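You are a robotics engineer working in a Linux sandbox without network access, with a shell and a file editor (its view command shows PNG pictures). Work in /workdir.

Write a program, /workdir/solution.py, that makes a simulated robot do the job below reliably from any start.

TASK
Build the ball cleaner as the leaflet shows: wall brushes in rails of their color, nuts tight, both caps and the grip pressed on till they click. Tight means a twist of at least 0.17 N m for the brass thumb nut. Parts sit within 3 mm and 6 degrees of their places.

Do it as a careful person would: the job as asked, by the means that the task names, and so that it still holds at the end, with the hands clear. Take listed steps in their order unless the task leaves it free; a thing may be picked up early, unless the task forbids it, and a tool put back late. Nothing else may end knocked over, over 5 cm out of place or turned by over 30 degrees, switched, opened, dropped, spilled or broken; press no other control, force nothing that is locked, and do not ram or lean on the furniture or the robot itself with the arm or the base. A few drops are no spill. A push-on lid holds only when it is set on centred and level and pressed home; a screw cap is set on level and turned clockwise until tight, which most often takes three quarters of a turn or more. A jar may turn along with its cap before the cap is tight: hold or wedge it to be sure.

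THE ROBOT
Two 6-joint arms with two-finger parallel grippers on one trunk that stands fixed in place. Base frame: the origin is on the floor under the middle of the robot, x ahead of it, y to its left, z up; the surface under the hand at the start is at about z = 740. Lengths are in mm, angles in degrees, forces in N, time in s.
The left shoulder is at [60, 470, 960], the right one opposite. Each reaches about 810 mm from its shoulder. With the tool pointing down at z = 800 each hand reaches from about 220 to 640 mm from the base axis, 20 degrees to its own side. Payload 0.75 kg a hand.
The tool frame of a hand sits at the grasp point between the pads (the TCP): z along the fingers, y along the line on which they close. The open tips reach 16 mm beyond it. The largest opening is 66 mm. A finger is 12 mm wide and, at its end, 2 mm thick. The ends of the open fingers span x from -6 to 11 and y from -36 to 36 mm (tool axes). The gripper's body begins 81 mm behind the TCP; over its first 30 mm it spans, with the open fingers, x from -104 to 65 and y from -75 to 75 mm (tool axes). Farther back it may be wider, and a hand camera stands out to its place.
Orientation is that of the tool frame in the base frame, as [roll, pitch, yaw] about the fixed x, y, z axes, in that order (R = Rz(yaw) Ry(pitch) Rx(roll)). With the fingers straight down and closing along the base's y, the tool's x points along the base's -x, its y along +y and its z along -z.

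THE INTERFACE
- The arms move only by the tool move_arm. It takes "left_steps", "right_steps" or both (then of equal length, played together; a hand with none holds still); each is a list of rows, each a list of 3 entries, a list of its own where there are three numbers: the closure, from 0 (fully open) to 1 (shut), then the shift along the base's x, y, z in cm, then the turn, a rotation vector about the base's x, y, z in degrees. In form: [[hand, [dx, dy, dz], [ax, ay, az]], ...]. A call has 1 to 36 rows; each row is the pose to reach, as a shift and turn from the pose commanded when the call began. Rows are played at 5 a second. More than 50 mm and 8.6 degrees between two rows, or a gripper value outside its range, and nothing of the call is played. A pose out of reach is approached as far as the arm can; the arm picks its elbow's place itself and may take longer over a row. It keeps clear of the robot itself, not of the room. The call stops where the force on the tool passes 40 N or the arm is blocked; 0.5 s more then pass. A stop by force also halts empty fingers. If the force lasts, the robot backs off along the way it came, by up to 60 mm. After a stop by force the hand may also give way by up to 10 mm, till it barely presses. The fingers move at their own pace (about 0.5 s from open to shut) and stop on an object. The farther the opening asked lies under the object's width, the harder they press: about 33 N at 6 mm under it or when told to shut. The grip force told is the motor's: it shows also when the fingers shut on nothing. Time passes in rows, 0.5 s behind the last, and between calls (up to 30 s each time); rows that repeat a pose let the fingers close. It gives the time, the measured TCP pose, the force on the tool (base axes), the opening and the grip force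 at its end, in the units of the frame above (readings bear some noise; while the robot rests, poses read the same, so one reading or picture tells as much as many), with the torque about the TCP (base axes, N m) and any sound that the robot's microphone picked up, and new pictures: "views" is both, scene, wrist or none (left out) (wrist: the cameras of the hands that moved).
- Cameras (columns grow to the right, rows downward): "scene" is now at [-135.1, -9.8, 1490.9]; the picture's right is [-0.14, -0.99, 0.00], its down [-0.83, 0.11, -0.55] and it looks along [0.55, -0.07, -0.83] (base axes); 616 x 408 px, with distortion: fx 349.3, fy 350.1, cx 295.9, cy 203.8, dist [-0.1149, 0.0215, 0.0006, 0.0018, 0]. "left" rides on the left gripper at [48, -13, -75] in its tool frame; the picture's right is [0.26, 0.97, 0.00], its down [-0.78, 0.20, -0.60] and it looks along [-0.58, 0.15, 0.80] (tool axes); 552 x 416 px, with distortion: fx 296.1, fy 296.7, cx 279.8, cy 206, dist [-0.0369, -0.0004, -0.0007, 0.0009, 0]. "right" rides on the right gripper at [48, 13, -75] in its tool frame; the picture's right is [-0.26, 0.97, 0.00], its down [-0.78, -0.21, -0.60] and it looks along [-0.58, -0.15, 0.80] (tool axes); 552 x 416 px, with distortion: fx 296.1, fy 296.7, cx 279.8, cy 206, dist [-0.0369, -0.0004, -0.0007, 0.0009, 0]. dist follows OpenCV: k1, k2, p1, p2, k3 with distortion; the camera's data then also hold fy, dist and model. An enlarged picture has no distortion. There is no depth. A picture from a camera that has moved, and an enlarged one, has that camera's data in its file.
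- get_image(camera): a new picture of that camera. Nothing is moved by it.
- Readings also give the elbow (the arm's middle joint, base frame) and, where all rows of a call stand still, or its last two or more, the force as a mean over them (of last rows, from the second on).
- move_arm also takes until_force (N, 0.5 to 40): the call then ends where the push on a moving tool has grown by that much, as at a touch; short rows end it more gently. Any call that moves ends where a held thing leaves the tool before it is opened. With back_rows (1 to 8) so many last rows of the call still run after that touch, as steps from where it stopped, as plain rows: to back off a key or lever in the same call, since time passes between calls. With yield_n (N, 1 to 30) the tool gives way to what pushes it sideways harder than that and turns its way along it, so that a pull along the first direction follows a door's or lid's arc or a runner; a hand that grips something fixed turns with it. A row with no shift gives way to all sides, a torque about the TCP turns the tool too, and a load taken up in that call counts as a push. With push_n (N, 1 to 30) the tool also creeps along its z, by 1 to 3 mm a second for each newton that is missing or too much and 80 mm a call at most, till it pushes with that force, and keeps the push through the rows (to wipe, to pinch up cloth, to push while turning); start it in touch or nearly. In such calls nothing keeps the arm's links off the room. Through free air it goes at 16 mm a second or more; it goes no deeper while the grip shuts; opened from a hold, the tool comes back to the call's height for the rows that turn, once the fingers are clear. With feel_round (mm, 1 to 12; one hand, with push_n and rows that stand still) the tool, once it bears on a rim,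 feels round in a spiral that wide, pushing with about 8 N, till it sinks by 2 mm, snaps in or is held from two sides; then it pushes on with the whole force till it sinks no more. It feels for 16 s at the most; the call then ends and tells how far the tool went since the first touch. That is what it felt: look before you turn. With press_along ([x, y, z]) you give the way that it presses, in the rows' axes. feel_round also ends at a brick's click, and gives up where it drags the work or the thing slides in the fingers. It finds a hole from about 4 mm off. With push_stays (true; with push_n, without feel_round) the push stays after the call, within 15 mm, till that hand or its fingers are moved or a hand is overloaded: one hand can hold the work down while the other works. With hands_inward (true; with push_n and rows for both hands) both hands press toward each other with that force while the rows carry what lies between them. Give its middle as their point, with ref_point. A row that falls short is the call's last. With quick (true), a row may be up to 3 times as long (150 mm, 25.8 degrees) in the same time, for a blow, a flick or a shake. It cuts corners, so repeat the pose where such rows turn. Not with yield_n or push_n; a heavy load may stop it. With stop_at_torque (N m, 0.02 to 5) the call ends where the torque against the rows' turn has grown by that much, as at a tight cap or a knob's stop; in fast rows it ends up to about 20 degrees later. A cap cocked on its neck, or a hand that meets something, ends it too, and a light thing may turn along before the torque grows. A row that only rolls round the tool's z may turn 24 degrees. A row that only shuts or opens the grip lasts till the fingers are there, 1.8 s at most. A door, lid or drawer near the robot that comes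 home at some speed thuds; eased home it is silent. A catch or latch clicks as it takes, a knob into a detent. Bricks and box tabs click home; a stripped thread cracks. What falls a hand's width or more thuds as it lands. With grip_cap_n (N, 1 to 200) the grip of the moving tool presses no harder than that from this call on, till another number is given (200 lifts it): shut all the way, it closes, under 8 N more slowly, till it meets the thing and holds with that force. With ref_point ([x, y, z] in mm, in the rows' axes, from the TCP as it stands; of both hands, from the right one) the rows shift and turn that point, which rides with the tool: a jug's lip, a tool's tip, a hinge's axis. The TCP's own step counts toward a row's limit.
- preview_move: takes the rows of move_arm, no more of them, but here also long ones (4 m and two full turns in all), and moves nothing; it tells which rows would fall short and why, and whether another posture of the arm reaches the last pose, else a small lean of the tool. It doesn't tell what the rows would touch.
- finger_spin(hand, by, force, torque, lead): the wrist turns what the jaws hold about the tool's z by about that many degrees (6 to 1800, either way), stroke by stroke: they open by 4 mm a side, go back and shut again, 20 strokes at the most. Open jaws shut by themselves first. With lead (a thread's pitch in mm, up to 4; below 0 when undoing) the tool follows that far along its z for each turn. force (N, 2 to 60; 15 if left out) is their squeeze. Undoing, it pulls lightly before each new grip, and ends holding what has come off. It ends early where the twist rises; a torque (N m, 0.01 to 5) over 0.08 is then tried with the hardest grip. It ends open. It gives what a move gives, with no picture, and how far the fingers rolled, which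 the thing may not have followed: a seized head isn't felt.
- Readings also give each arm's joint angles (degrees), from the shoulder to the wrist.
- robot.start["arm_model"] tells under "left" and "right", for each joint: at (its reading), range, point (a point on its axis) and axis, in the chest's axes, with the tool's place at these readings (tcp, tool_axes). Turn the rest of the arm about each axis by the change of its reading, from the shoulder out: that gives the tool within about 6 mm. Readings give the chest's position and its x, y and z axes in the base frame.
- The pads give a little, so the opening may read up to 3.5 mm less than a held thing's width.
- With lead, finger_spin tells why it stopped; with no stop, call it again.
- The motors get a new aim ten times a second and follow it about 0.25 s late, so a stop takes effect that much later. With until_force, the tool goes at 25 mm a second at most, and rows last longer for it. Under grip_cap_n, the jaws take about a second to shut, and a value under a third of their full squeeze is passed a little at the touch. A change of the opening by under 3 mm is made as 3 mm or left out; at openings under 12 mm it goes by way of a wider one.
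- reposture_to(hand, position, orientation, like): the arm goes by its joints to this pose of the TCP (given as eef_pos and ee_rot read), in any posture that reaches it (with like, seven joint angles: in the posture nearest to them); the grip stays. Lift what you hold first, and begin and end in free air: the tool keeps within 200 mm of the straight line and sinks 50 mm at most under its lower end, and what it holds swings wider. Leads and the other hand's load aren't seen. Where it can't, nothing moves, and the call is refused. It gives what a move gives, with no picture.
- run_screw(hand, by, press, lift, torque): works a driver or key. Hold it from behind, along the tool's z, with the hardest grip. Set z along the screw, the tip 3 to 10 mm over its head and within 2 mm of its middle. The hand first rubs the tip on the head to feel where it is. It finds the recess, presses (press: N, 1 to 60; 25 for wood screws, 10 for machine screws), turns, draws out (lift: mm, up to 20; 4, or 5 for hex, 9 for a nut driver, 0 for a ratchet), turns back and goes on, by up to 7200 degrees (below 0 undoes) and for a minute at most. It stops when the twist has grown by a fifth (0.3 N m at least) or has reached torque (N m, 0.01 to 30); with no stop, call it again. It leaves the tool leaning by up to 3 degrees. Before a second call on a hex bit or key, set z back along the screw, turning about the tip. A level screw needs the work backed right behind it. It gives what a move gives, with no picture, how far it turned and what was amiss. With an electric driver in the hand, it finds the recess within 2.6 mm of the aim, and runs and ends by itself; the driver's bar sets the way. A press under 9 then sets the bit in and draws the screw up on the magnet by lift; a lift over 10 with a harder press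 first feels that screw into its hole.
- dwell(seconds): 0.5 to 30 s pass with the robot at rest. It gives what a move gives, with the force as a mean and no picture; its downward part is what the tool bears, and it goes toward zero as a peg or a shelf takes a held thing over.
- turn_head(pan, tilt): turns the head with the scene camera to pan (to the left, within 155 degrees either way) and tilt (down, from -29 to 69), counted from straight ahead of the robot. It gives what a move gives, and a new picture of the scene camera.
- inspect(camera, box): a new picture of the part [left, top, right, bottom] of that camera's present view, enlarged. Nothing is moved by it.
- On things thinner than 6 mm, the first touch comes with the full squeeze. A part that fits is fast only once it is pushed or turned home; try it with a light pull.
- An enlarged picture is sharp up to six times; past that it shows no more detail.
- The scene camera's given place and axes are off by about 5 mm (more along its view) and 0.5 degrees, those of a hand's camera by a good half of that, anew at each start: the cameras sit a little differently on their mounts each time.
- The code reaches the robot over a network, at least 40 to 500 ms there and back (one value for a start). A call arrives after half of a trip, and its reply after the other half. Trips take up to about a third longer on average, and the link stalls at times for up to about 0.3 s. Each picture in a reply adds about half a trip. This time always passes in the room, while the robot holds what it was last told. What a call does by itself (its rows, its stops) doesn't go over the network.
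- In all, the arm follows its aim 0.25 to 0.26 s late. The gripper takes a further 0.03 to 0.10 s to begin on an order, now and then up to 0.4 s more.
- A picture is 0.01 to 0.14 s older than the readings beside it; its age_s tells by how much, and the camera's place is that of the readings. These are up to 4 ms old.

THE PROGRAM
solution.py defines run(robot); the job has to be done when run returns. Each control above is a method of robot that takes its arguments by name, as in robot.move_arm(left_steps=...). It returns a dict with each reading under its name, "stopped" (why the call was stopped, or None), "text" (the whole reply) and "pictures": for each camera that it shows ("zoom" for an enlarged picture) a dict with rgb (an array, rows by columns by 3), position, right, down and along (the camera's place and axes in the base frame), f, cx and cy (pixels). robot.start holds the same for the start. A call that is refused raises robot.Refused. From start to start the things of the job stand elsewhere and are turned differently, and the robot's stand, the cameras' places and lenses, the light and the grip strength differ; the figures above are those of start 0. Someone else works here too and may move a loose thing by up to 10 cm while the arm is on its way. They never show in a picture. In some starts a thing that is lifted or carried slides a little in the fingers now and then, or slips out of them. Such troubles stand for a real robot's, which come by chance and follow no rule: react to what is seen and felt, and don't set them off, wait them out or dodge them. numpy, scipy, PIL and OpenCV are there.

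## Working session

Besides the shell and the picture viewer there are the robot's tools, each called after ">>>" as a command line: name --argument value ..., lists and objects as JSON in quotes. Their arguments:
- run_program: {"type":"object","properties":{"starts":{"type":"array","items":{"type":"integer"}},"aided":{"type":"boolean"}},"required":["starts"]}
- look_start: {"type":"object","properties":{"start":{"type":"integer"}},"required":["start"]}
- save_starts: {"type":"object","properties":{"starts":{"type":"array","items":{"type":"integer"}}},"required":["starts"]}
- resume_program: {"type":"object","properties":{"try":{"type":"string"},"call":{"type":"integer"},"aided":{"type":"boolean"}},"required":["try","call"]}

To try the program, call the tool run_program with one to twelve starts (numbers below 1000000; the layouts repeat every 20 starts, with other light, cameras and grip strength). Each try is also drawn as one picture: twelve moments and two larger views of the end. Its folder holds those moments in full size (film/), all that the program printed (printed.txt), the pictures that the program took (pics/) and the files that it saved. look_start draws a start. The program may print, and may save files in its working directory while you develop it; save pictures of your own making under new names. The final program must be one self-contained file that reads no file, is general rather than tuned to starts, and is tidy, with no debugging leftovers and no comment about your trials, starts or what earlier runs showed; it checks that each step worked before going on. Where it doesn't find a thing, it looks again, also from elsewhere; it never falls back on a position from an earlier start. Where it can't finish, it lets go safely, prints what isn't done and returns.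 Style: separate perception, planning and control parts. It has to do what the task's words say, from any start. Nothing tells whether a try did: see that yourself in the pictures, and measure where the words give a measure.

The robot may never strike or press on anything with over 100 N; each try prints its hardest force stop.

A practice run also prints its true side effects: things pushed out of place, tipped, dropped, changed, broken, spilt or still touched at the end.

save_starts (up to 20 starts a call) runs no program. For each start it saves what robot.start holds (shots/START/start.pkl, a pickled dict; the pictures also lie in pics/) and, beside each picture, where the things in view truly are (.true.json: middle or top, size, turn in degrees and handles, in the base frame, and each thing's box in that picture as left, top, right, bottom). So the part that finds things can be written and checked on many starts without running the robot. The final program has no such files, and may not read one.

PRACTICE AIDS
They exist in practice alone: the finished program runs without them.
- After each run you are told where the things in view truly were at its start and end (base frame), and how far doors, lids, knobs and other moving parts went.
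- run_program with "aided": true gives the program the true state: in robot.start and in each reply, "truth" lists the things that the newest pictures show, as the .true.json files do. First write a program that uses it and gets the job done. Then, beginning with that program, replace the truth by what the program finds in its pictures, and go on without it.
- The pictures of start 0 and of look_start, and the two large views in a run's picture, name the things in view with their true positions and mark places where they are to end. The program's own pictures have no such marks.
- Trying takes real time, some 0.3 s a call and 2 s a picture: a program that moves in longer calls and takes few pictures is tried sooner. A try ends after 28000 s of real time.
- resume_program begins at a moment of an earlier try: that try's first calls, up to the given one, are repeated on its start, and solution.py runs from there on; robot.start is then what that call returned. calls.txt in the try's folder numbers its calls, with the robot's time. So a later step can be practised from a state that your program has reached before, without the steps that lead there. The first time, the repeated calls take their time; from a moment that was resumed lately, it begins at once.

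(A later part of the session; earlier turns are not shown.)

```bash
cd /workdir && for s in 8 9 10 11; do echo "== $s"; grep -E "DEV DROP|HUNT|TRUE|HALT|MISHAP|GIVEN|APPROACH|SET DOWN|RELEASED" runs/017_start$s/say.txt | cut -c1-175 | sed -e "s/{'name'.*'centre'/c/" -e "s/'size': \[[^]]*\], //" | awk '/HUNT.*False/{k++; if(k>2) next} /DEV DROP/{k=0} {print}' | head -60; done | cut -c1-150 | grep -v "TRUE.*xxxx" | head -190
```

```text
== 8
[5 5.8] ===== APPROACH tub left [-74.   0.  68.] yaw -90 lean 15 tilt 15 w 9 at [532.  22. 740.]
[20 53.2] ===== APPROACH tub right [ 0.  0. 44.] yaw 90 lean 0 tilt 0 w 8 at [349. -13. 740.]
[37 82.9] ===== APPROACH red wall brush left [-1.  0. 55.] yaw 0 lean 18 tilt 18 w 40 at [608. 192. 749.]
[49 102.3] DEV DROP red wall brush from [511. 119. 869.]
[49 102.3] MISHAP the red wall brush was let go
[58 107.8]   HUNT red wall brush [511. 119.] True [533.5 131.6 751. ] tilt 90 11s
[58 107.8]     TRUE c: [459.0, 186.0, 779.0], 'yaw': -90.0, 'tilt': 0, 'foot_top_z': [749.0, 809.0]}
[58 107.8]     TRUE c: [521.0, 99.0, 748.0], 'yaw': -20.0, 'tilt': 90, 'foot_top_z': [740.0, 756.0]}
[58 107.8] ===== APPROACH red wall brush right [-4.  0. 54.] yaw 0 lean 40 tilt 50 w 40 at [534. 132. 751.]
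[82 156.3]   RELEASED red wall brush [ 0.6 -0.2  3.1 -0.5 -0.4  0.1]
[82 156.3] HALT no hand can bring the red wall brush to its place
[82 156.3] GIVEN UP no hand can bring the red wall brush to its place
[83 161.5] ===== APPROACH blue wall brush left [-1.  0. 55.] yaw 0 lean 34 tilt 34 w 40 at [673. 186. 748.]
[95 180.3] DEV DROP blue wall brush from [481.  22. 864.]
[95 180.3] MISHAP the blue wall brush was let go
[104 186.5]   HUNT blue wall brush [481.  22.] False [480.9  22.  864.2] tilt 13 7s
[104 186.5]     TRUE c: [528.0, 186.0, 779.0], 'yaw': -90.0, 'tilt': 0, 'foot_top_z': [749.0, 809.0]}
[108 186.5]   HUNT blue wall brush [310   0] True [237.7  46.9 743. ] tilt 91 7s
[108 186.5] HALT no hand can bring the blue wall brush to its place
[108 186.5] GIVEN UP no hand can bring the blue wall brush to its place
[108 186.5] ===== APPROACH red wall brush left [-1.  0. 55.] yaw 0 lean 18 tilt 18 w 40 at [462. 187. 748.]
[131 238.4]   RELEASED red wall brush [ 1.   0.   0.3  0.2 -1.3  0.2]
[131 238.4] ===== APPROACH blue wall brush left [-1.  0. 55.] yaw 0 lean 18 tilt 18 w 40 at [531. 188. 748.]
[154 274.7]   RELEASED blue wall brush [ 0.7  0.2  0.5  0.2 -1.   0.4]
[154 274.7] ===== APPROACH rotor left [ 0.  0. 60.] yaw -80 lean 0 tilt 0 w 12 at [474. 304. 748.]
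[165 291.6] DEV DROP rotor from [441. 136. 870.]
[165 291.6] MISHAP the rotor was let go
[174 296.7]   HUNT rotor [441. 136.] True [497.3 250.2 777.4] tilt 110 16s
[174 296.7]     TRUE c: [531.0, 278.0, 776.0], 'yaw': -47.0, 'tilt': 109, 'foot_top_z': [729.0, 822.0]}
[174 296.7] ===== APPROACH rotor left [ 0.  0. 55.] yaw 100 lean 90 tilt 28 w 12 at [497. 250. 777.]
[180 322.8] ===== APPROACH rotor left [ 0.  0. 55.] yaw -20 lean 90 tilt 28 w 12 at [497. 249. 779.]
[190 334.3]   SET DOWN rotor [302. 212. 770.] tilt 108
[198 345.9]   RELEASED rotor [ 0.  -0.3  0.6 -0.1  1.8  0.6]
[198 345.9] ===== APPROACH rotor left [ 0.  0. 55.] yaw 180 lean 63 tilt 47 w 12 at [303. 213. 770.]
[208 361.6]   SET DOWN rotor [283. 207. 740.] tilt 0
[209 367.7] MISHAP a move was stopped: out of reach
[214 372.4]   SET DOWN rotor [330. 370. 740.] tilt 0
[223 387.7]   RELEASED rotor [ 0.2 -0.3 -1.2  0.5 -0.2  0.7]
[223 387.7] ===== APPROACH rotor left [ 0.  0. 60.] yaw -120 lean 0 tilt 0 w 12 at [330. 370. 739.]
[246 419.3]   RELEASED rotor [-0.3 -0.  -3.2 -0.  -0.1  0.2]
== 9
[5 5.8] ===== APPROACH tub left [-74.   0.  68.] yaw -90 lean 15 tilt 15 w 9 at [479.  23. 740.]
[20 53.9] ===== APPROACH tub right [ 0.  0. 44.] yaw 90 lean 0 tilt 0 w 8 at [345. -12. 740.]
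[37 82.3] ===== APPROACH seal ring left [ 5. 75.  3.] yaw -4 lean 0 tilt 0 w 9 at [607. 367. 758.]
[61 111.8]   RELEASED seal ring [-0.9 -0.4  1.4  0.5  2.3 -0.2]
[61 111.8] ===== APPROACH lid right [-46.   0.  13.] yaw 30 lean 0 tilt 0 w 49 at [ 606. -345.  762.]
[84 140.2]   RELEASED lid [-0.3 -0.   0.3  0.4 -0.3  0.1]
[84 140.2] ===== APPROACH nut right [ 0.  0. 11.] yaw -140 lean 34 tilt 34 w 25 at [ 674. -158.  750.]
[95 155.9] DEV DROP nut from [ 635. -121.  867.]
[95 155.9] MISHAP the nut was let go
[102 161.5]   HUNT nut [ 635. -121.] True [ 676.9 -158.3  746.1] tilt 2 2s
[102 161.5]     TRUE c: [672.0, -156.0, 757.0], 'yaw': -89.0, 'tilt': 0, 'foot_top_z': [749.0, 766.0]}
[102 161.5]     TRUE c: [608.0, -156.0, 757.0], 'yaw': -90.0, 'tilt': 0, 'foot_top_z': [749.0, 766.0]}
[102 161.5]     TRUE c: [543.0, -156.0, 757.0], 'yaw': -90.0, 'tilt': 0, 'foot_top_z': [749.0, 766.0]}
[102 161.5] ===== APPROACH nut right [ 0.  0. 11.] yaw 20 lean 34 tilt 35 w 25 at [ 677. -158.  746.]
[112 180.8] DEV DROP nut from [560. -78. 870.]
[112 180.8] MISHAP the nut was let go
[119 186.5]   HUNT nut [560. -78.] True [ 655.  -140.5  746.2] tilt 2 2s
[119 186.5]     TRUE c: [650.0, -140.0, 757.0], 'yaw': -96.0, 'tilt': 0, 'foot_top_z': [749.0, 766.0]}
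[119 186.5]     TRUE c: [607.0, -156.0, 757.0], 'yaw': -90.0, 'tilt': 0, 'foot_top_z': [749.0, 766.0]}
[119 186.5]     TRUE c: [542.0, -156.0, 757.0], 'yaw': -90.0, 'tilt': 0, 'foot_top_z': [749.0, 766.0]}
[119 186.5] ===== APPROACH nut right [ 0.  0. 11.] yaw 0 lean 34 tilt 36 w 25 at [ 655. -140.  746.]
[133 209.9] DEV DROP nut from [504. -55. 872.]
[133 209.9] MISHAP the nut was let go
[140 215.6]   HUNT nut [504. -55.] True [596.8 -98.9 739.3] tilt 2 2s
[140 215.6]     TRUE c: [594.0, -99.0, 748.0], 'yaw': -99.0, 'tilt': 0, 'foot_top_z': [740.0, 757.0]}
[140 215.6]     TRUE c: [607.0, -156.0, 757.0], 'yaw': -90.0, 'tilt': 0, 'foot_top_z': [749.0, 766.0]}
[140 215.6]     TRUE c: [542.0, -156.0, 757.0], 'yaw': -90.0, 'tilt': 0, 'foot_top_z': [749.0, 766.0]}
[140 215.6] ===== APPROACH nut right [ 0.  0. 11.] yaw 60 lean 26 tilt 25 w 25 at [597. -99. 739.]
[159 243.3]   RELEASED nut [-0.6 -0.1  0.7  1.   2.3  0. ]
[159 243.3] ===== APPROACH nut right [ 0.  0. 11.] yaw -160 lean 18 tilt 18 w 25 at [ 608. -156.  750.]
[178 266.9]   RELEASED nut [-0.1 -0.1  5.9 -0.5 -1.7  0. ]
[178 266.9] ===== APPROACH nut right [ 0.  0. 11.] yaw -140 lean 0 tilt 0 w 25 at [ 543. -157.  750.]
[200 293.9]   RELEASED nut [ 0.6 -0.1  6.   1.1 -0.6 -0. ]
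== 10
[5 5.5] ===== APPROACH tub left [-74.   0.  68.] yaw -90 lean 26 tilt 26 w 9 at [543.   8. 740.]
[19 55.1] ===== APPROACH tub right [ 0.  0. 44.] yaw 90 lean 0 tilt 0 w 8 at [350. -13. 739.]
[36 83.9] ===== APPROACH floor brush left [ 0.  0. 20.] yaw -20 lean 0 tilt 0 w 23 at [597. 354. 748.]
[47 101.3] DEV DROP floor brush from [518. 162. 867.]
[47 101.3] MISHAP the floor brush was let go
[54 106.3]   HUNT floor brush [518. 162.] True [569.7 246.7 754.6] tilt 18 1s
[54 106.3]     TRUE c: [564.0, 236.0, 773.0], 'yaw': -103.0, 'tilt': 16, 'foot_top_z': [746.0, 801.0]}
[54 106.3] ===== APPROACH floor brush left [ 0.  0. 20.] yaw 0 lean 10 tilt 21 w 23 at [570. 247. 755.]
[79 142.1]   RELEASED floor brush [ 1.1  0.6 -2.4  0.9 -1.5 -0. ]
[79 142.1] ===== APPROACH seal ring left [ 5. 75.  3.] yaw -4 lean 0 tilt 0 w 9 at [598. 353. 757.]
[91 160.2] DEV DROP seal ring from [551. 208. 874.]
[91 160.2] MISHAP the seal ring was let go
[99 164.8]   HUNT seal ring [551. 208.] True [587.5 299.2 758.4] tilt 12 5s
[99 164.8]     TRUE c: [593.0, 291.0, 766.0], 'yaw': -93.0, 'tilt': 12, 'foot_top_z': [737.0, 794.0]}
[99 164.8] ===== APPROACH seal ring left [-52.  54.   3.] yaw -136 lean 18 tilt 30 w 9 at [588. 299. 758.]
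[126 207.0]   RELEASED seal ring [ 0.4 -0.1 -0.5 -0.1  0.1  0.3]
[126 207.0] ===== APPROACH lid right [-46.   0.  13.] yaw 30 lean 0 tilt 0 w 49 at [ 606. -339.  762.]
[137 223.8] DEV DROP lid from [ 526. -197.  873.]
[137 223.8] MISHAP the lid was let go
[145 228.6]   HUNT lid [ 526. -197.] True [ 587.6 -281.7  755.9] tilt 9 6s
[145 228.6]     TRUE c: [590.0, -283.0, 769.0], 'yaw': -90.0, 'tilt': 9, 'foot_top_z': [742.0, 797.0]}
[145 228.6] ===== APPROACH lid right [-46.   0.  13.] yaw 30 lean 0 tilt 9 w 49 at [ 588. -282.  756.]
[168 264.2]   RELEASED lid [-0.   0.  -0.   0.1 -0.1  0.1]
[168 264.2] ===== APPROACH port cap right [0. 0. 9.] yaw -140 lean 0 tilt 0 w 58 at [ 473. -166.  749.]
[180 280.3] DEV DROP port cap from [ 436. -135.  869.]
[180 280.3] MISHAP the port cap was let go
[187 285.3]   HUNT port cap [ 436. -135.] True [ 469.7 -166.7  750.9] tilt 0 2s
[187 285.3]     TRUE c: [470.0, -169.0, 755.0], 'yaw': -91.0, 'tilt': 0, 'foot_top_z': [749.0, 762.0]}
[187 285.3] ===== APPROACH port cap right [0. 0. 9.] yaw 40 lean 0 tilt 0 w 58 at [ 470. -167.  751.]
[206 313.9]   RELEASED port cap [ 0.1 -0.   1.  -0.2  0.   0. ]
[206 313.9] ===== APPROACH port cap right [ 0.  0. 20.] yaw 40 lean 0 tilt 0 w 0 at [242. -41. 833.]
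[216 326.2] ===== APPROACH bushing left [ 0.  0. 15.] yaw 0 lean 0 tilt 0 w 30 at [464. 398. 749.]
[226 342.3] DEV DROP bushing from [472. 221. 884.]
[226 342.3] MISHAP the bushing was let go
[233 346.9]   HUNT bushing [472. 221.] True [509.3 231.9 747.3] tilt 1 2s
[233 346.9]     TRUE c: [508.0, 228.0, 758.0], 'yaw': 11.0, 'tilt': 0, 'foot_top_z': [749.0, 768.0]}
[233 346.9] ===== APPROACH bushing left [ 0.  0. 15.] yaw -60 lean 0 tilt 1 w 30 at [509. 232. 747.]
[259 385.9]   RELEASED bushing [ 0.3  0.2  0.9 -0.  -0.3  0. ]
== 11
[5 5.6] ===== APPROACH tub right [-74.   0.  68.] yaw 90 lean 15 tilt 15 w 9 at [527.  -7. 740.]
[18 54.7] ===== APPROACH tub right [ 0.  0. 44.] yaw 90 lean 0 tilt 0 w 8 at [323. -46. 740.]
[34 75.4] ===== APPROACH floor brush left [ 0.  0. 20.] yaw -20 lean 0 tilt 0 w 23 at [591. 372. 749.]
[60 112.6]   RELEASED floor brush [-0.3 -0.1 -1.8  0.2  1.9  0. ]
[60 112.6] ===== APPROACH rotor left [ 0.  0. 60.] yaw -80 lean 0 tilt 0 w 12 at [460. 310. 749.]
[71 128.3] DEV DROP rotor from [448. 200. 868.]
[71 128.3] MISHAP the rotor was let go
[79 133.0]   HUNT rotor [448. 200.] True [468.7 299.3 750.6] tilt 1 13s
[79 133.0]     TRUE c: [464.0, 274.0, 793.0], 'yaw': -17.0, 'tilt': 0, 'foot_top_z': [749.0, 837.0]}
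[79 133.0] ===== APPROACH rotor left [ 0.  0. 60.] yaw -80 lean 0 tilt 1 w 12 at [469. 299. 751.]
[100 175.3]   RELEASED rotor [ 0.2 -0.4 -1.2  0.1  0.2 -0.1]
[100 175.3] ===== APPROACH crank right [  0. -16.   9.] yaw -90 lean 0 tilt 0 w 22.5 at [ 468. -242.  749.]
[112 193.9] DEV DROP crank from [ 443. -185.  892.]
[112 193.9] MISHAP the crank was let go
[121 198.7]   HUNT crank [ 443. -185.] True [ 468.4 -244.2  750.5] tilt 1 10s
[121 198.7]     TRUE c: [463.0, -284.0, 767.0], 'yaw': -88.0, 'tilt': 0, 'foot_top_z': [749.0, 785.0]}
[121 198.7] ===== APPROACH crank right [  0. -16.   9.] yaw -90 lean 0 tilt 1 w 22.5 at [ 468. -244.  750.]
[141 238.1]   RELEASED crank [-0.1 -2.9  1.7  8.8 -1.8  1. ]
[141 238.1] ===== APPROACH crank left [  0. -16.   9.] yaw -90 lean 10 tilt 2 w 22.5 at [286. -28. 849.]
[172 279.8]   RELEASED crank [-0.2 -3.4  2.3  9.4  0.6 -0.6]
[172 279.8] ===== APPROACH crank left [  0. -16.   9.] yaw -90 lean 18 tilt 8 w 22.5 at [285. -27. 850.]
[196 307.2]   RELEASED crank [ 0.1 -3.5  0.1  6.3  0.9 -0.8]
[196 307.2] ===== APPROACH crank left [  0. -16.   9.] yaw -90 lean 10 tilt 4 w 22.5 at [286. -27. 848.]
[220 334.6]   RELEASED crank [ 0.1  0.3 -0.9  0.2 -1.2 -1.9]
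[220 334.6] ===== APPROACH grip right [ 0.  0. 22.] yaw 180 lean 0 tilt 0 w 21.6 at [ 480. -392.  749.]
[231 352.5] DEV DROP grip from [ 459. -311.  903.]
[231 352.5] MISHAP the grip was let go
[238 356.3]   HUNT grip [ 459. -311.] True [ 478.6 -391.7  749.3] tilt 1 2s
[238 356.3] ===== APPROACH grip right [ 0.  0. 22.] yaw 20 lean 0 tilt 1 w 21.6 at [ 479. -392.  749.]
[283 415.0] MISHAP the grip does not go in
[309 448.8] MISHAP the grip is not where it was
[309 448.8]   RELEASED grip [0. 0. 0. 0. 0. 0.]
[318 455.1]   HUNT grip [282. -86.] False [282.5 -86.4 852.9] tilt 4 2s
[322 455.1]   HUNT grip [310   0] False [282.5 -86.4 852.9] tilt 4 2s
[348 493.4]   HUNT grip [285. -26.] True [353.9 -14.3 753.3] tilt 66 1s
[348 493.4] HALT no hand can bring the grip to its place
[348 493.4] GIVEN UP no hand can bring the grip to its place
[349 499.6] ===== APPROACH shaft cap right [0. 0. 9.] yaw -160 lean 0 tilt 0 w 20.6 at [ 531. -218.  747.]
[360 515.0] DEV DROP shaft cap from [ 501. -186.  904.]
[360 515.0] MISHAP the shaft cap was let go
[367 519.8]   HUNT shaft cap [ 501. -186.] True [ 498.3 -234.6  750.5] tilt 1 2s
[367 519.8]     TRUE c: [494.0, -241.0, 757.0], 'yaw': -38.0, 'tilt': 180, 'foot_top_z': [749.0, 764.0]}
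[367 519.8] ===== APPROACH shaft cap right [0. 0. 9.] yaw 20 lean 0 tilt 1 w 20.6 at [ 498. -235.  750.]
[410 575.3] MISHAP the shaft cap does not go in
```

```bash
cd /workdir; wc -l src/*.py; cat build.sh; cat src/a_geometry.py src/b_parts.py
```

```text
   309 src/a_geometry.py
   140 src/b_parts.py
   249 src/c_vision.py
   245 src/d_belief.py
   286 src/e_scene.py
   269 src/ea_plan.py
   222 src/f_control.py
   326 src/g_skills.py
   184 src/h_job.py
  2230 total
#!/bin/bash
# build.sh [dev script]: concatenates the sources into solution.py
cd /workdir
if [ -n "$1" ]; then cat src/*.py dev/harness.py dev/common.py "$@" > solution.py; else cat src/*.py > solution.py; fi
python3 -m py_compile solution.py
"""Builds the ball cleaner from its leaflet with two soft arms and three cameras.

Lengths are in mm, angles in degrees, and poses are 4 x 4 matrices in the base frame.
"""
from collections import namedtuple
from functools import cached_property
from itertools import islice

import cv2
import numpy as np
from scipy.linalg import block_diag
from scipy.spatial import ConvexHull
from scipy.spatial.transform import Rotation

# =============================================================================
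# Geometry: poses and solid shapes
# =============================================================================


def turn(vector):
    """Rotation matrix of a rotation vector."""
    return cv2.Rodrigues(np.radians(np.asarray(vector, float)))[0]


def turn_vector(rotation):
    return Rotation.from_matrix(rotation).as_rotvec(degrees=True)


def pose(position=(0, 0, 0), rotation=None):
    matrix = np.eye(4)
    matrix[:3, 3] = position
    if rotation is not None:
        matrix[:3, :3] = rotation
    return matrix


def upright(x=0.0, y=0.0, z=0.0, yaw=0.0):
    return pose((x, y, z), turn((0, 0, yaw)))


def inverse(matrix):
    return pose(-matrix[:3, :3].T @ matrix[:3, 3], matrix[:3, :3].T)


def apply(matrix, points):
    return np.asarray(points, float) @ matrix[:3, :3].T + matrix[:3, 3]


def twist_pose(twist):
    """Pose of six numbers: a shift and a rotation vector."""
    return pose(twist[:3], turn(twist[3:]))


def pose_twist(matrix):
    return np.r_[matrix[:3, 3], turn_vector(matrix[:3, :3])]


def adjoint(matrix):
    """Takes a small twist of the frame `matrix` to the frame that it is given in."""
    rotation = matrix[:3, :3]
    result = np.kron(np.eye(2), rotation)
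    result[:3, 3:] = np.radians(np.cross(matrix[:3, 3], rotation.T).T)
    return result


def spread(*sigmas):
    """Covariance of independent errors."""
    return np.diag(np.square(np.array(sigmas, float)))


def carried(matrix, cov):
    """The covariance of a twist of the frame `matrix`, in the frame that it is given in."""
    return adjoint(matrix) @ cov @ adjoint(matrix).T


def yaw_of(matrix):
    return np.degrees(np.arctan2(matrix[1, 0] - matrix[0, 1], matrix[0, 0] + matrix[1, 1]))


def tilt_of(matrix):
    return np.degrees(np.arccos(np.clip(matrix[2, 2], -1, 1)))


def lifted(matrix, height):
    return pose((0, 0, height)) @ matrix


def wrap(angle, period=360.0):
    return (angle + period / 2) % period - period / 2


def polar(radius, angle):
    return radius * np.cos(np.radians(angle)), radius * np.sin(np.radians(angle))


def along(start, end, step):
    """Evenly spaced points inside a line, with its direction at each."""
    start, end = np.asarray(start, float), np.asarray(end, float)
    length = np.linalg.norm(end - start)
    count = max(1, round(length / step))
    points = start + np.outer((np.arange(count) + 0.5) / count, end - start)
    return points, np.tile((end - start) / length, (count, 1))


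UP = np.array([0.0, 0.0, 1.0])
CUBE = np.array([(x, y, z) for x in (-1, 1) for y in (-1, 1) for z in (-1, 1)])


class Round:
    """An upright cylinder or cone; without a colour it is a hole."""

    def __init__(self, radius, low, high, colour=None, at=(0, 0), top_radius=None, edges=True):
        self.radii = (radius, radius if top_radius is None else top_radius)
        self.low, self.high, self.colour, self.edges = low, high, colour, edges
        self.at = np.array(at, float)
        self.bounds = (np.r_[self.at - max(self.radii), low], np.r_[self.at + max(self.radii), high])

    def radius_at(self, z):
        return np.interp(z, (self.low, self.high), self.radii)

    def holds(self, x, y, z):
        near = np.hypot(x - self.at[0], y - self.at[1]) <= self.radius_at(z)
        return near & (z >= self.low) & (z <= self.high)

    def corners(self, step):
        """Points on its edges, each with the normals of the two faces that meet there."""
        for z, radius in zip((self.low, self.high), self.radii):
            count = max(12, round(2 * np.pi * radius / step))
            out = np.c_[(*polar(1, np.arange(count) * 360 / count), np.zeros(count))]
            yield np.r_[self.at, z] + radius * out, out, np.tile(UP, (count, 1))

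    def flanks(self, step):
        """Points on its axis with their radii, from which its outline is found."""
        points = along((*self.at, self.low), (*self.at, self.high), step)[0]
        return np.c_[points, self.radius_at(points[:, 2])]


class Prism:
    """An upright prism on a convex outline; without a colour it is a hole."""

    def __init__(self, outline, low, high, colour=None, edges=True):
        outline = np.array(outline, float)
        self.outline = outline[ConvexHull(outline).vertices]
        self.low, self.high, self.colour, self.edges = low, high, colour, edges
        sides = np.roll(self.outline, -1, axis=0) - self.outline
        self.normals = np.c_[sides[:, 1], -sides[:, 0], np.zeros(len(sides))]
        self.normals /= np.linalg.norm(self.normals, axis=1, keepdims=True)
        self.bounds = (np.r_[outline.min(0), low], np.r_[outline.max(0), high])

    def holds(self, x, y, z):
        within = True
        for corner, normal in zip(self.outline, self.normals):
            within = within & ((x - corner[0]) * normal[0] + (y - corner[1]) * normal[1] <= 0)
        return within & (z >= self.low) & (z <= self.high)

    def corners(self, step):
        for i, (corner, normal) in enumerate(zip(self.outline, self.normals)):
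            following = self.outline[(i + 1) % len(self.outline)]
            lines = [((*corner, z), (*following, z), UP) for z in (self.low, self.high)]
            if normal @ self.normals[i - 1] < 0.6:
                lines.append(((*corner, self.low), (*corner, self.high), self.normals[i - 1]))
            for start, end, other in lines:
                points = along(start, end, step)[0]
                yield points, np.tile(normal, (len(points), 1)), np.tile(other, (len(points), 1))

    def flanks(self, step):
        return np.zeros((0, 4))


def block(xs, ys, zs, colour=None, yaw=0.0, edges=True):
    outline = np.array([(x, y) for x in xs for y in ys], float) @ turn((0, 0, yaw))[:2, :2].T
    return Prism(outline, *zs, colour, edges)


def rounded(circles, low, high, colour):
    """A prism drawn tight round some circles, each given as (x, y, radius)."""
    angles = np.arange(0, 360, 15)
    outline = np.vstack([np.c_[polar(radius, angles)] + (x, y) for x, y, radius in circles])
    return Prism(outline, low, high, colour)


class Model:
    """A part made of shapes, added or cut away in their order, with points on its edges."""

    def __init__(self, shapes, step=2.5, cell=0.5):
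        self.shapes, self.cell = shapes, cell
        solids = [shape for shape in shapes if shape.colour]
        self.low = np.min([shape.bounds[0] for shape in solids], axis=0)
        self.high = np.max([shape.bounds[1] for shape in solids], axis=0)
        self.hull = np.vstack([corner[0] for shape in solids for corner in shape.corners(step)])
        drawn = [shape for shape in shapes if shape.edges]
        found = [corner for shape in drawn for corner in shape.corners(step)]
        points, first, second = (np.vstack(column) for column in zip(*found))
        filled = sum(self.holds(points + 0.2 * (a * first + b * second)).astype(int)
                     for a in (-1, 1) for b in (-1, 1))
        real = filled % 2 == 1
        self.points, self.tangents = points[real], np.cross(first, second)[real]
        self.flanks = np.vstack([np.zeros((0, 4))] + [s.flanks(step) for s in drawn if s.colour])

    def holds(self, points):
        filled = np.zeros(len(points), bool)
        for shape in self.shapes:
            filled[shape.holds(*points.T)] = bool(shape.colour)
        return filled

    @cached_property
    def cells(self):
        """The part as a grid of shape numbers (0 is empty), to trace lines of sight through."""
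        axes = [np.arange(a + self.cell / 2, b, self.cell) for a, b in zip(self.low, self.high)]
        cells = np.zeros([len(axis) for axis in axes], np.uint8)
        for i, shape in enumerate(self.shapes):
            box = tuple(slice(*np.searchsorted(axis, ends)) for axis, ends in zip(axes, zip(*shape.bounds)))
            within = shape.holds(*np.ix_(*(axis[span] for axis, span in zip(axes, box))))
            cells[box][within] = i + 1 if shape.colour else 0
        return cells

    @cached_property
    def relief(self):
        """The height of the part over each cell of its ground plan, with a border of nothing."""
        filled = self.cells > 0
        tops = self.low[2] + self.cell * (filled.shape[2] - filled[..., ::-1].argmax(2))
        return np.pad(np.where(filled.any(2), tops, -np.inf), 1, constant_values=-np.inf)

    def top(self, spots):
        index = np.clip((spots - self.low[:2]) / self.cell + 1, 0, np.array(self.relief.shape) - 1)
        return self.relief[tuple(index.astype(int).T)]

    def edges(self, eye):
        """Edge points with their directions and a spot in the free air beside each.

        They take in the outlines of round sides as seen from `eye`.
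        """
        centres, radii = self.flanks[:, :3], self.flanks[:, 3]
        toward = eye[:2] - centres[:, :2]
        bearing = np.degrees(np.arctan2(toward[:, 1], toward[:, 0]))
        half = np.degrees(np.arccos(np.minimum(radii / np.linalg.norm(toward, axis=1), 1)))
        found = [(self.points, self.tangents, self.points)]
        for side in (-1, 1):
            out = np.c_[(*polar(1, bearing + side * half), np.zeros(len(radii)))]
            rim = centres + out * radii[:, None]
            real = ~self.holds(rim + 0.3 * out) & self.holds(rim - 0.3 * out)
            found.append((rim[real], np.tile(UP, (real.sum(), 1)), (rim + self.cell * out)[real]))
        return [np.vstack(column) for column in zip(*found)]

    def trace(self, starts, ends):
        """Shape numbers met along straight lines, one row for each line."""
        span = ends - starts
        span[np.abs(span) < 1e-9] = 1e-9
        a, b = (self.low - starts) / span, (self.high - starts) / span
        enter = np.maximum(np.minimum(a, b).max(1), 0)
        leave = np.minimum(np.maximum(a, b).min(1), 1)
        crossing = enter < leave
        if not crossing.any():
            return np.zeros((len(starts), 1), np.uint8)
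        first = (starts + enter[:, None] * span - self.low)[crossing] / self.cell
        inside = ((leave - enter)[:, None] * span)[crossing] / self.cell
        count = int(np.linalg.norm(inside, axis=1).max() / 1.5) + 1
        shares = (np.arange(count, dtype=np.float32) + 0.5) / count
        index = tuple(np.clip((first[:, k, None] + inside[:, k, None] * shares).astype(int), 0, size - 1)
                      for k, size in enumerate(self.cells.shape))
        met = np.zeros((len(starts), count), np.uint8)
        met[crossing] = self.cells[index]
        return met

    def surface(self, eye, count):
        """Some points on the faces that are seen from `eye`, with their colours."""
        filled = np.argwhere(self.cells[::2, ::2, ::2])
        inner = self.low + (2 * filled[np.random.default_rng(0).integers(len(filled), size=count)] + 0.5) * self.cell
        toward = (eye - inner) / np.linalg.norm(eye - inner, axis=1, keepdims=True)
        shares = np.arange(0, np.linalg.norm(self.high - self.low), 1.0)
        lines = inner[:, None] + toward[:, None] * shares[::-1, None]
        index = ((lines - self.low) / self.cell).astype(int)
        inside = np.all((lines >= self.low) & (index < self.cells.shape), axis=2)
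        met = np.zeros(inside.shape, np.uint8)
        met[inside] = self.cells[tuple(index[inside].T)]
        first = np.arange(count), np.argmax(met > 0, axis=1)
        return lines[first], [self.shapes[number - 1].colour for number in met[first]]

    def hides(self, points, eye):
        toward = eye - points
        starts = points + 3 * self.cell * toward / np.linalg.norm(toward, axis=1, keepdims=True)
        return np.count_nonzero(self.trace(starts, np.tile(eye, (len(points), 1))), axis=1) > 1


class Wedge:
    """A convex lump of the robot: it hides what lies behind it and has a few sharp edges."""

    def __init__(self, vertices, lines=()):
        self.vertices = np.array(vertices, float)
        self.planes = ConvexHull(self.vertices).equations
        sampled = [along(start, end, 1.5) for start, end in lines]
        self.points = np.vstack([np.zeros((0, 3))] + [points for points, _ in sampled])
        self.tangents = np.vstack([np.zeros((0, 3))] + [tangents for _, tangents in sampled])

    def edges(self, eye):
        return self.points, self.tangents, self.points

    def meets(self, points, margin):
        return np.any(np.all(points @ self.planes[:, :3].T + self.planes[:, 3] < margin, axis=1))

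    def hides(self, points, eye):
        height = points @ self.planes[:, :3].T + self.planes[:, 3]
        rate = (eye - points) @ self.planes[:, :3].T
        crossing = -height / np.where(np.abs(rate) < 1e-9, 1e-9, rate)
        enter = np.where(rate < 0, crossing, 0).max(1)
        leave = np.where(rate >= 0, crossing, 1).min(1)
        return np.maximum(enter, 0) < leave


# =============================================================================
# The kit: shapes of the parts, their seats in the leaflet, and the robot's hand
# =============================================================================

STUDS = [polar(88, angle) for angle in (0, -110, 110)]
RAILS = {135: "red", -135: "blue", -45: "red", 45: "blue"}
PORT = (-46, 0)
CRANK_PIN, CRANK_TOP = (0, -62.5), 10
FLOOR, RAIL_TOP, RIM, POST_TOP, STUD_TOP = 16, 64, 78, 57, 103


# Each colour beside the table's: its tint, how far that may be off, and its least and most brightness.
Colour = namedtuple("Colour", "tint slack dark bright")
COLOURS = {
    "wood": Colour((1.17, 1.03, 0.81), 0.13, 0.55, 1.2), "cream": Colour((1.05, 1.02, 0.94), 0.09, 1.0, 1.5),
    "black": Colour((1.03, 1.0, 0.97), 0.35, 0.0, 0.4), "grey": Colour((1.05, 1.0, 0.95), 0.18, 0.15, 0.9),
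    "steel": Colour((1.04, 1.0, 0.96), 0.17, 0.45, 0.85), "brass": Colour((1.5, 1.12, 0.37), 0.22, 0.3, 0.8),
    "yellow": Colour((1.43, 1.17, 0.4), 0.3, 0.1, 0.6), "orange": Colour((1.73, 0.92, 0.35), 0.25, 0.25, 0.8),
    "red": Colour((1.9, 0.62, 0.48), 0.33, 0.08, 0.7), "blue": Colour((0.52, 0.88, 1.6), 0.42, 0.08, 0.75),
    "teal": Colour((0.47, 1.28, 1.25), 0.27, 0.2, 0.85), "green": Colour((0.66, 1.45, 0.89), 0.18, 0.3, 0.65),
    "dark green": Colour((0.74, 1.31, 0.95), 0.3, 0.05, 0.5),
}


def tub_shapes():
    shapes = [rounded([(x, y, 19.5) for x in (-75.5, 75.5) for y in (-75.5, 75.5)], 0, 8, "dark green"),
              Round(74.5, 8, 72.5, "dark green"), Round(79, 72.5, RIM, "dark green"), Round(70, FLOOR, RIM),
              Round(4, FLOOR, POST_TOP - 4, "steel")]
    for at in STUDS:
        shapes += [Round(11, 8, RIM, "dark green", at), Round(3, RIM, STUD_TOP - 1, "steel", at)]
    heights = (FLOOR, RAIL_TOP)
    for angle, colour in RAILS.items():
        shapes += [block((56.5, 69.5), (-24.5, 24.5), heights, colour, angle),
                   block((59.75, 66.25), (-20.25, 20.25), heights, None, angle),
                   block((55, 60), (-16, 16), heights, None, angle)]
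    return shapes


def ears(colour):
    return [shape for at in STUDS for shape in (Round(11, 0, 5, colour, at), Round(3.9, 0, 5, None, at))]


def wall_brush(colour, bristles):
    return [block((-3, 3), (-20, 20), (0, 60), colour),
            block((-13, -3), (-12, 12), (4, 48), bristles, edges=False)]


def rotor_shapes():
    paddles = [block((0, 44), (-1.75, 1.75), (1, 28), "orange", angle) for angle in (60, 180, -60)]
    return paddles + [Round(10.5, 0, 30, "orange"), Round(6, 30, 69, "steel"),
                      block((-4.25, 4.25), (-4.25, 4.25), (69, 79.5), "steel"), Round(3, 79.5, 87.5, "steel")]


# `period` is the turn after which a thing looks the same again: 0 for a round one.
# `share` is the least share of its outline that shows as edges in a picture.
Kind = namedtuple("Kind", "period share model")
KINDS = {
    "board": Kind(180, 0.38, Model([block((-140, 140), (-160, 160), (0, 9), "wood")], 6, 1.5)),
    "tub": Kind(360, 0.42, Model(tub_shapes(), 3, 1)),
    "floor brush": Kind(0, 0.48, Model([Round(47, 0, 2.5, "black"), Round(45, 2.5, 13, "yellow", edges=False),
                                        Round(11.5, 2.5, 24, "black"), Round(4.4, 0, 24)])),
    "red wall brush": Kind(360, 0.48, Model(wall_brush("red", "black"))),
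    "blue wall brush": Kind(360, 0.48, Model(wall_brush("blue", "grey"))),
    "rotor": Kind(360, 0.48, Model(rotor_shapes())),
    "seal ring": Kind(360, 0.48, Model([Round(79.5, 0, 5, "black"), Round(70.3, 0, 5)] + ears("black"), 3)),
    "lid": Kind(360, 0.4, Model([Round(79, 0, 5, "cream"), Round(10.2, 0, 5), Round(25, 5, 17, "cream", PORT),
                                 Round(22, 0, 17, None, PORT)] + ears("cream"), 3)),
    "nut": Kind(0, 0.56, Model([Round(6.75, 0, 7, "brass"), Round(12.4, 7, 17, "brass"), Round(3.7, 0, 14)], 2)),
    "port cap": Kind(0, 0.58, Model([Round(29, 0, 11.5, "green"), Round(27, 11.5, 13, "green", edges=False),
                                     Round(25.5, 0, 9)])),
    "bushing": Kind(0, 0.6, Model([Round(9.5, 0, 6.5, "teal"), Round(14.9, 6.5, 19, "teal"), Round(6.4, 0, 19)], 2)),
    "crank": Kind(360, 0.47, Model([rounded([(0, 0, 12), (*CRANK_PIN, 9)], 0, 10, "steel"),
                                    block((-4.6, 4.6), (-4.6, 4.6), (0, 10)), Round(4, 10, 34, "steel", CRANK_PIN)], 2)),
    "shaft cap": Kind(0, 0.6, Model([Round(10.3, 0, 12.5, "black"), Round(5, 12.5, 15.5, "black", edges=False)], 2)),
    "grip": Kind(0, 0.56, Model([Round(10.8, 0, 31, "red"), Round(12.4, 31, 37, "red"),
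                                 Round(6, 37, 40, "red", edges=False), Round(4.5, 0, 26)], 2)),
}
KIT = ["board", "board", "tub", "lid", "seal ring", "floor brush", "rotor", *["red wall brush", "blue wall brush"] * 2,
       "port cap", "crank", "grip", "bushing", "nut", "nut", "nut", "shaft cap"]
# The rotor looks the same after a third of a turn, but for its square.
LOOKALIKES = {"rotor": ((0, 120, -120), Model([block((-4.25, 4.25), (-4.25, 4.25), (69, 79.5), "steel")], 1))}
ON_PEGS = {"seal ring": 12, "lid": 12}
# The ways in which a fallen part comes to rest: toward which side it tips, and how far.
TIPS = {
    "red wall brush": [(0, 90), (180, 90)], "blue wall brush": [(0, 90), (180, 90)],
    "rotor": [(0, 108), (120, 108), (-120, 108)], "crank": [(0, 90), (180, 90)], "grip": [(0, 87)],
    "nut": [(0, 51), (0, 90), (0, 180)], "bushing": [(0, 50), (0, 90), (0, 180)],
    "port cap": [(0, 90), (0, 180)], "shaft cap": [(0, 90), (0, 180)],
}


def rests(name):
    """The poses in which a part can lie, each over the middle of its patch of ground."""
    poses = []
    for side, angle in [(0, 0)] * ("wall brush" not in name) + TIPS.get(name, []):
        rotation = turn((*polar(angle, side + 90), 0))
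        points = KINDS[name].model.hull @ rotation.T
        poses.append(pose(-np.r_[(points.min(0) + points.max(0))[:2] / 2, points[:, 2].min()], rotation))
    return poses


def finger(side):
    """The blade and the root of one finger, from the middle of its pad."""
    def mirrored(points):
        return [(x, side * y, z) for x, y, z in points]

    blade = [(x, y, 17.7) for x in (-2.2, 8.8) for y in (0, 3)]
    blade += [(x, y, -41.3) for x, y in ((21.3, 0), (-21.7, 3), (21.3, 26), (-21.7, 26))]
    lines = (((7.9, 0.3, 16.7), (-1.5, 0.3, 16.7)), ((7.9, 1.5, 16.7), (16.9, 16.9, -24.3)),
             ((-1.5, 0, 16.7), (-15.6, 3.8, -24.3)))
    root = [(x, y, z) for y in (3, 36)
            for x, z in ((19, -35), (27, -41), (32, -54), (32, -79), (-28, -79), (-20, -39))]
    return Wedge(mirrored(blade), [mirrored(line) for line in lines]), Wedge(mirrored(root))


FINGERS = {side: finger(side) for side in (-1, 1)}


def fingers(width):
    return [(lump, pose((0, side * width / 2, 0))) for side in (-1, 1) for lump in FINGERS[side]]


def box(xs, ys, zs):
    return Wedge([(x, y, z) for x in xs for y in ys for z in zs])


PALM = [box((-104, 65), (-40, 40), (-81, -150)), box((-35, 35), (-75, 75), (-75, -125)),
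        box((-40, 40), (-40, 40), (-125, -235)), box((35, 70), (-35, 35), (-62, -90))]
TRUNK = box((-300, 142), (-650, 650), (870, 902))
DOWN = pose(rotation=np.diag([-1.0, 1.0, -1.0]))
PINCH = np.array([3.0, 0.0, 11.0])
TIP = 6.7
OPEN = 66.0


def hand_pose(spot, yaw=0.0, lean=0.0):
    """The tool's pose with the fingers' pinch at a spot; it leans toward its camera."""
    return upright(*spot, yaw) @ pose(rotation=turn((0, -lean, 0))) @ DOWN @ pose(-PINCH)
```

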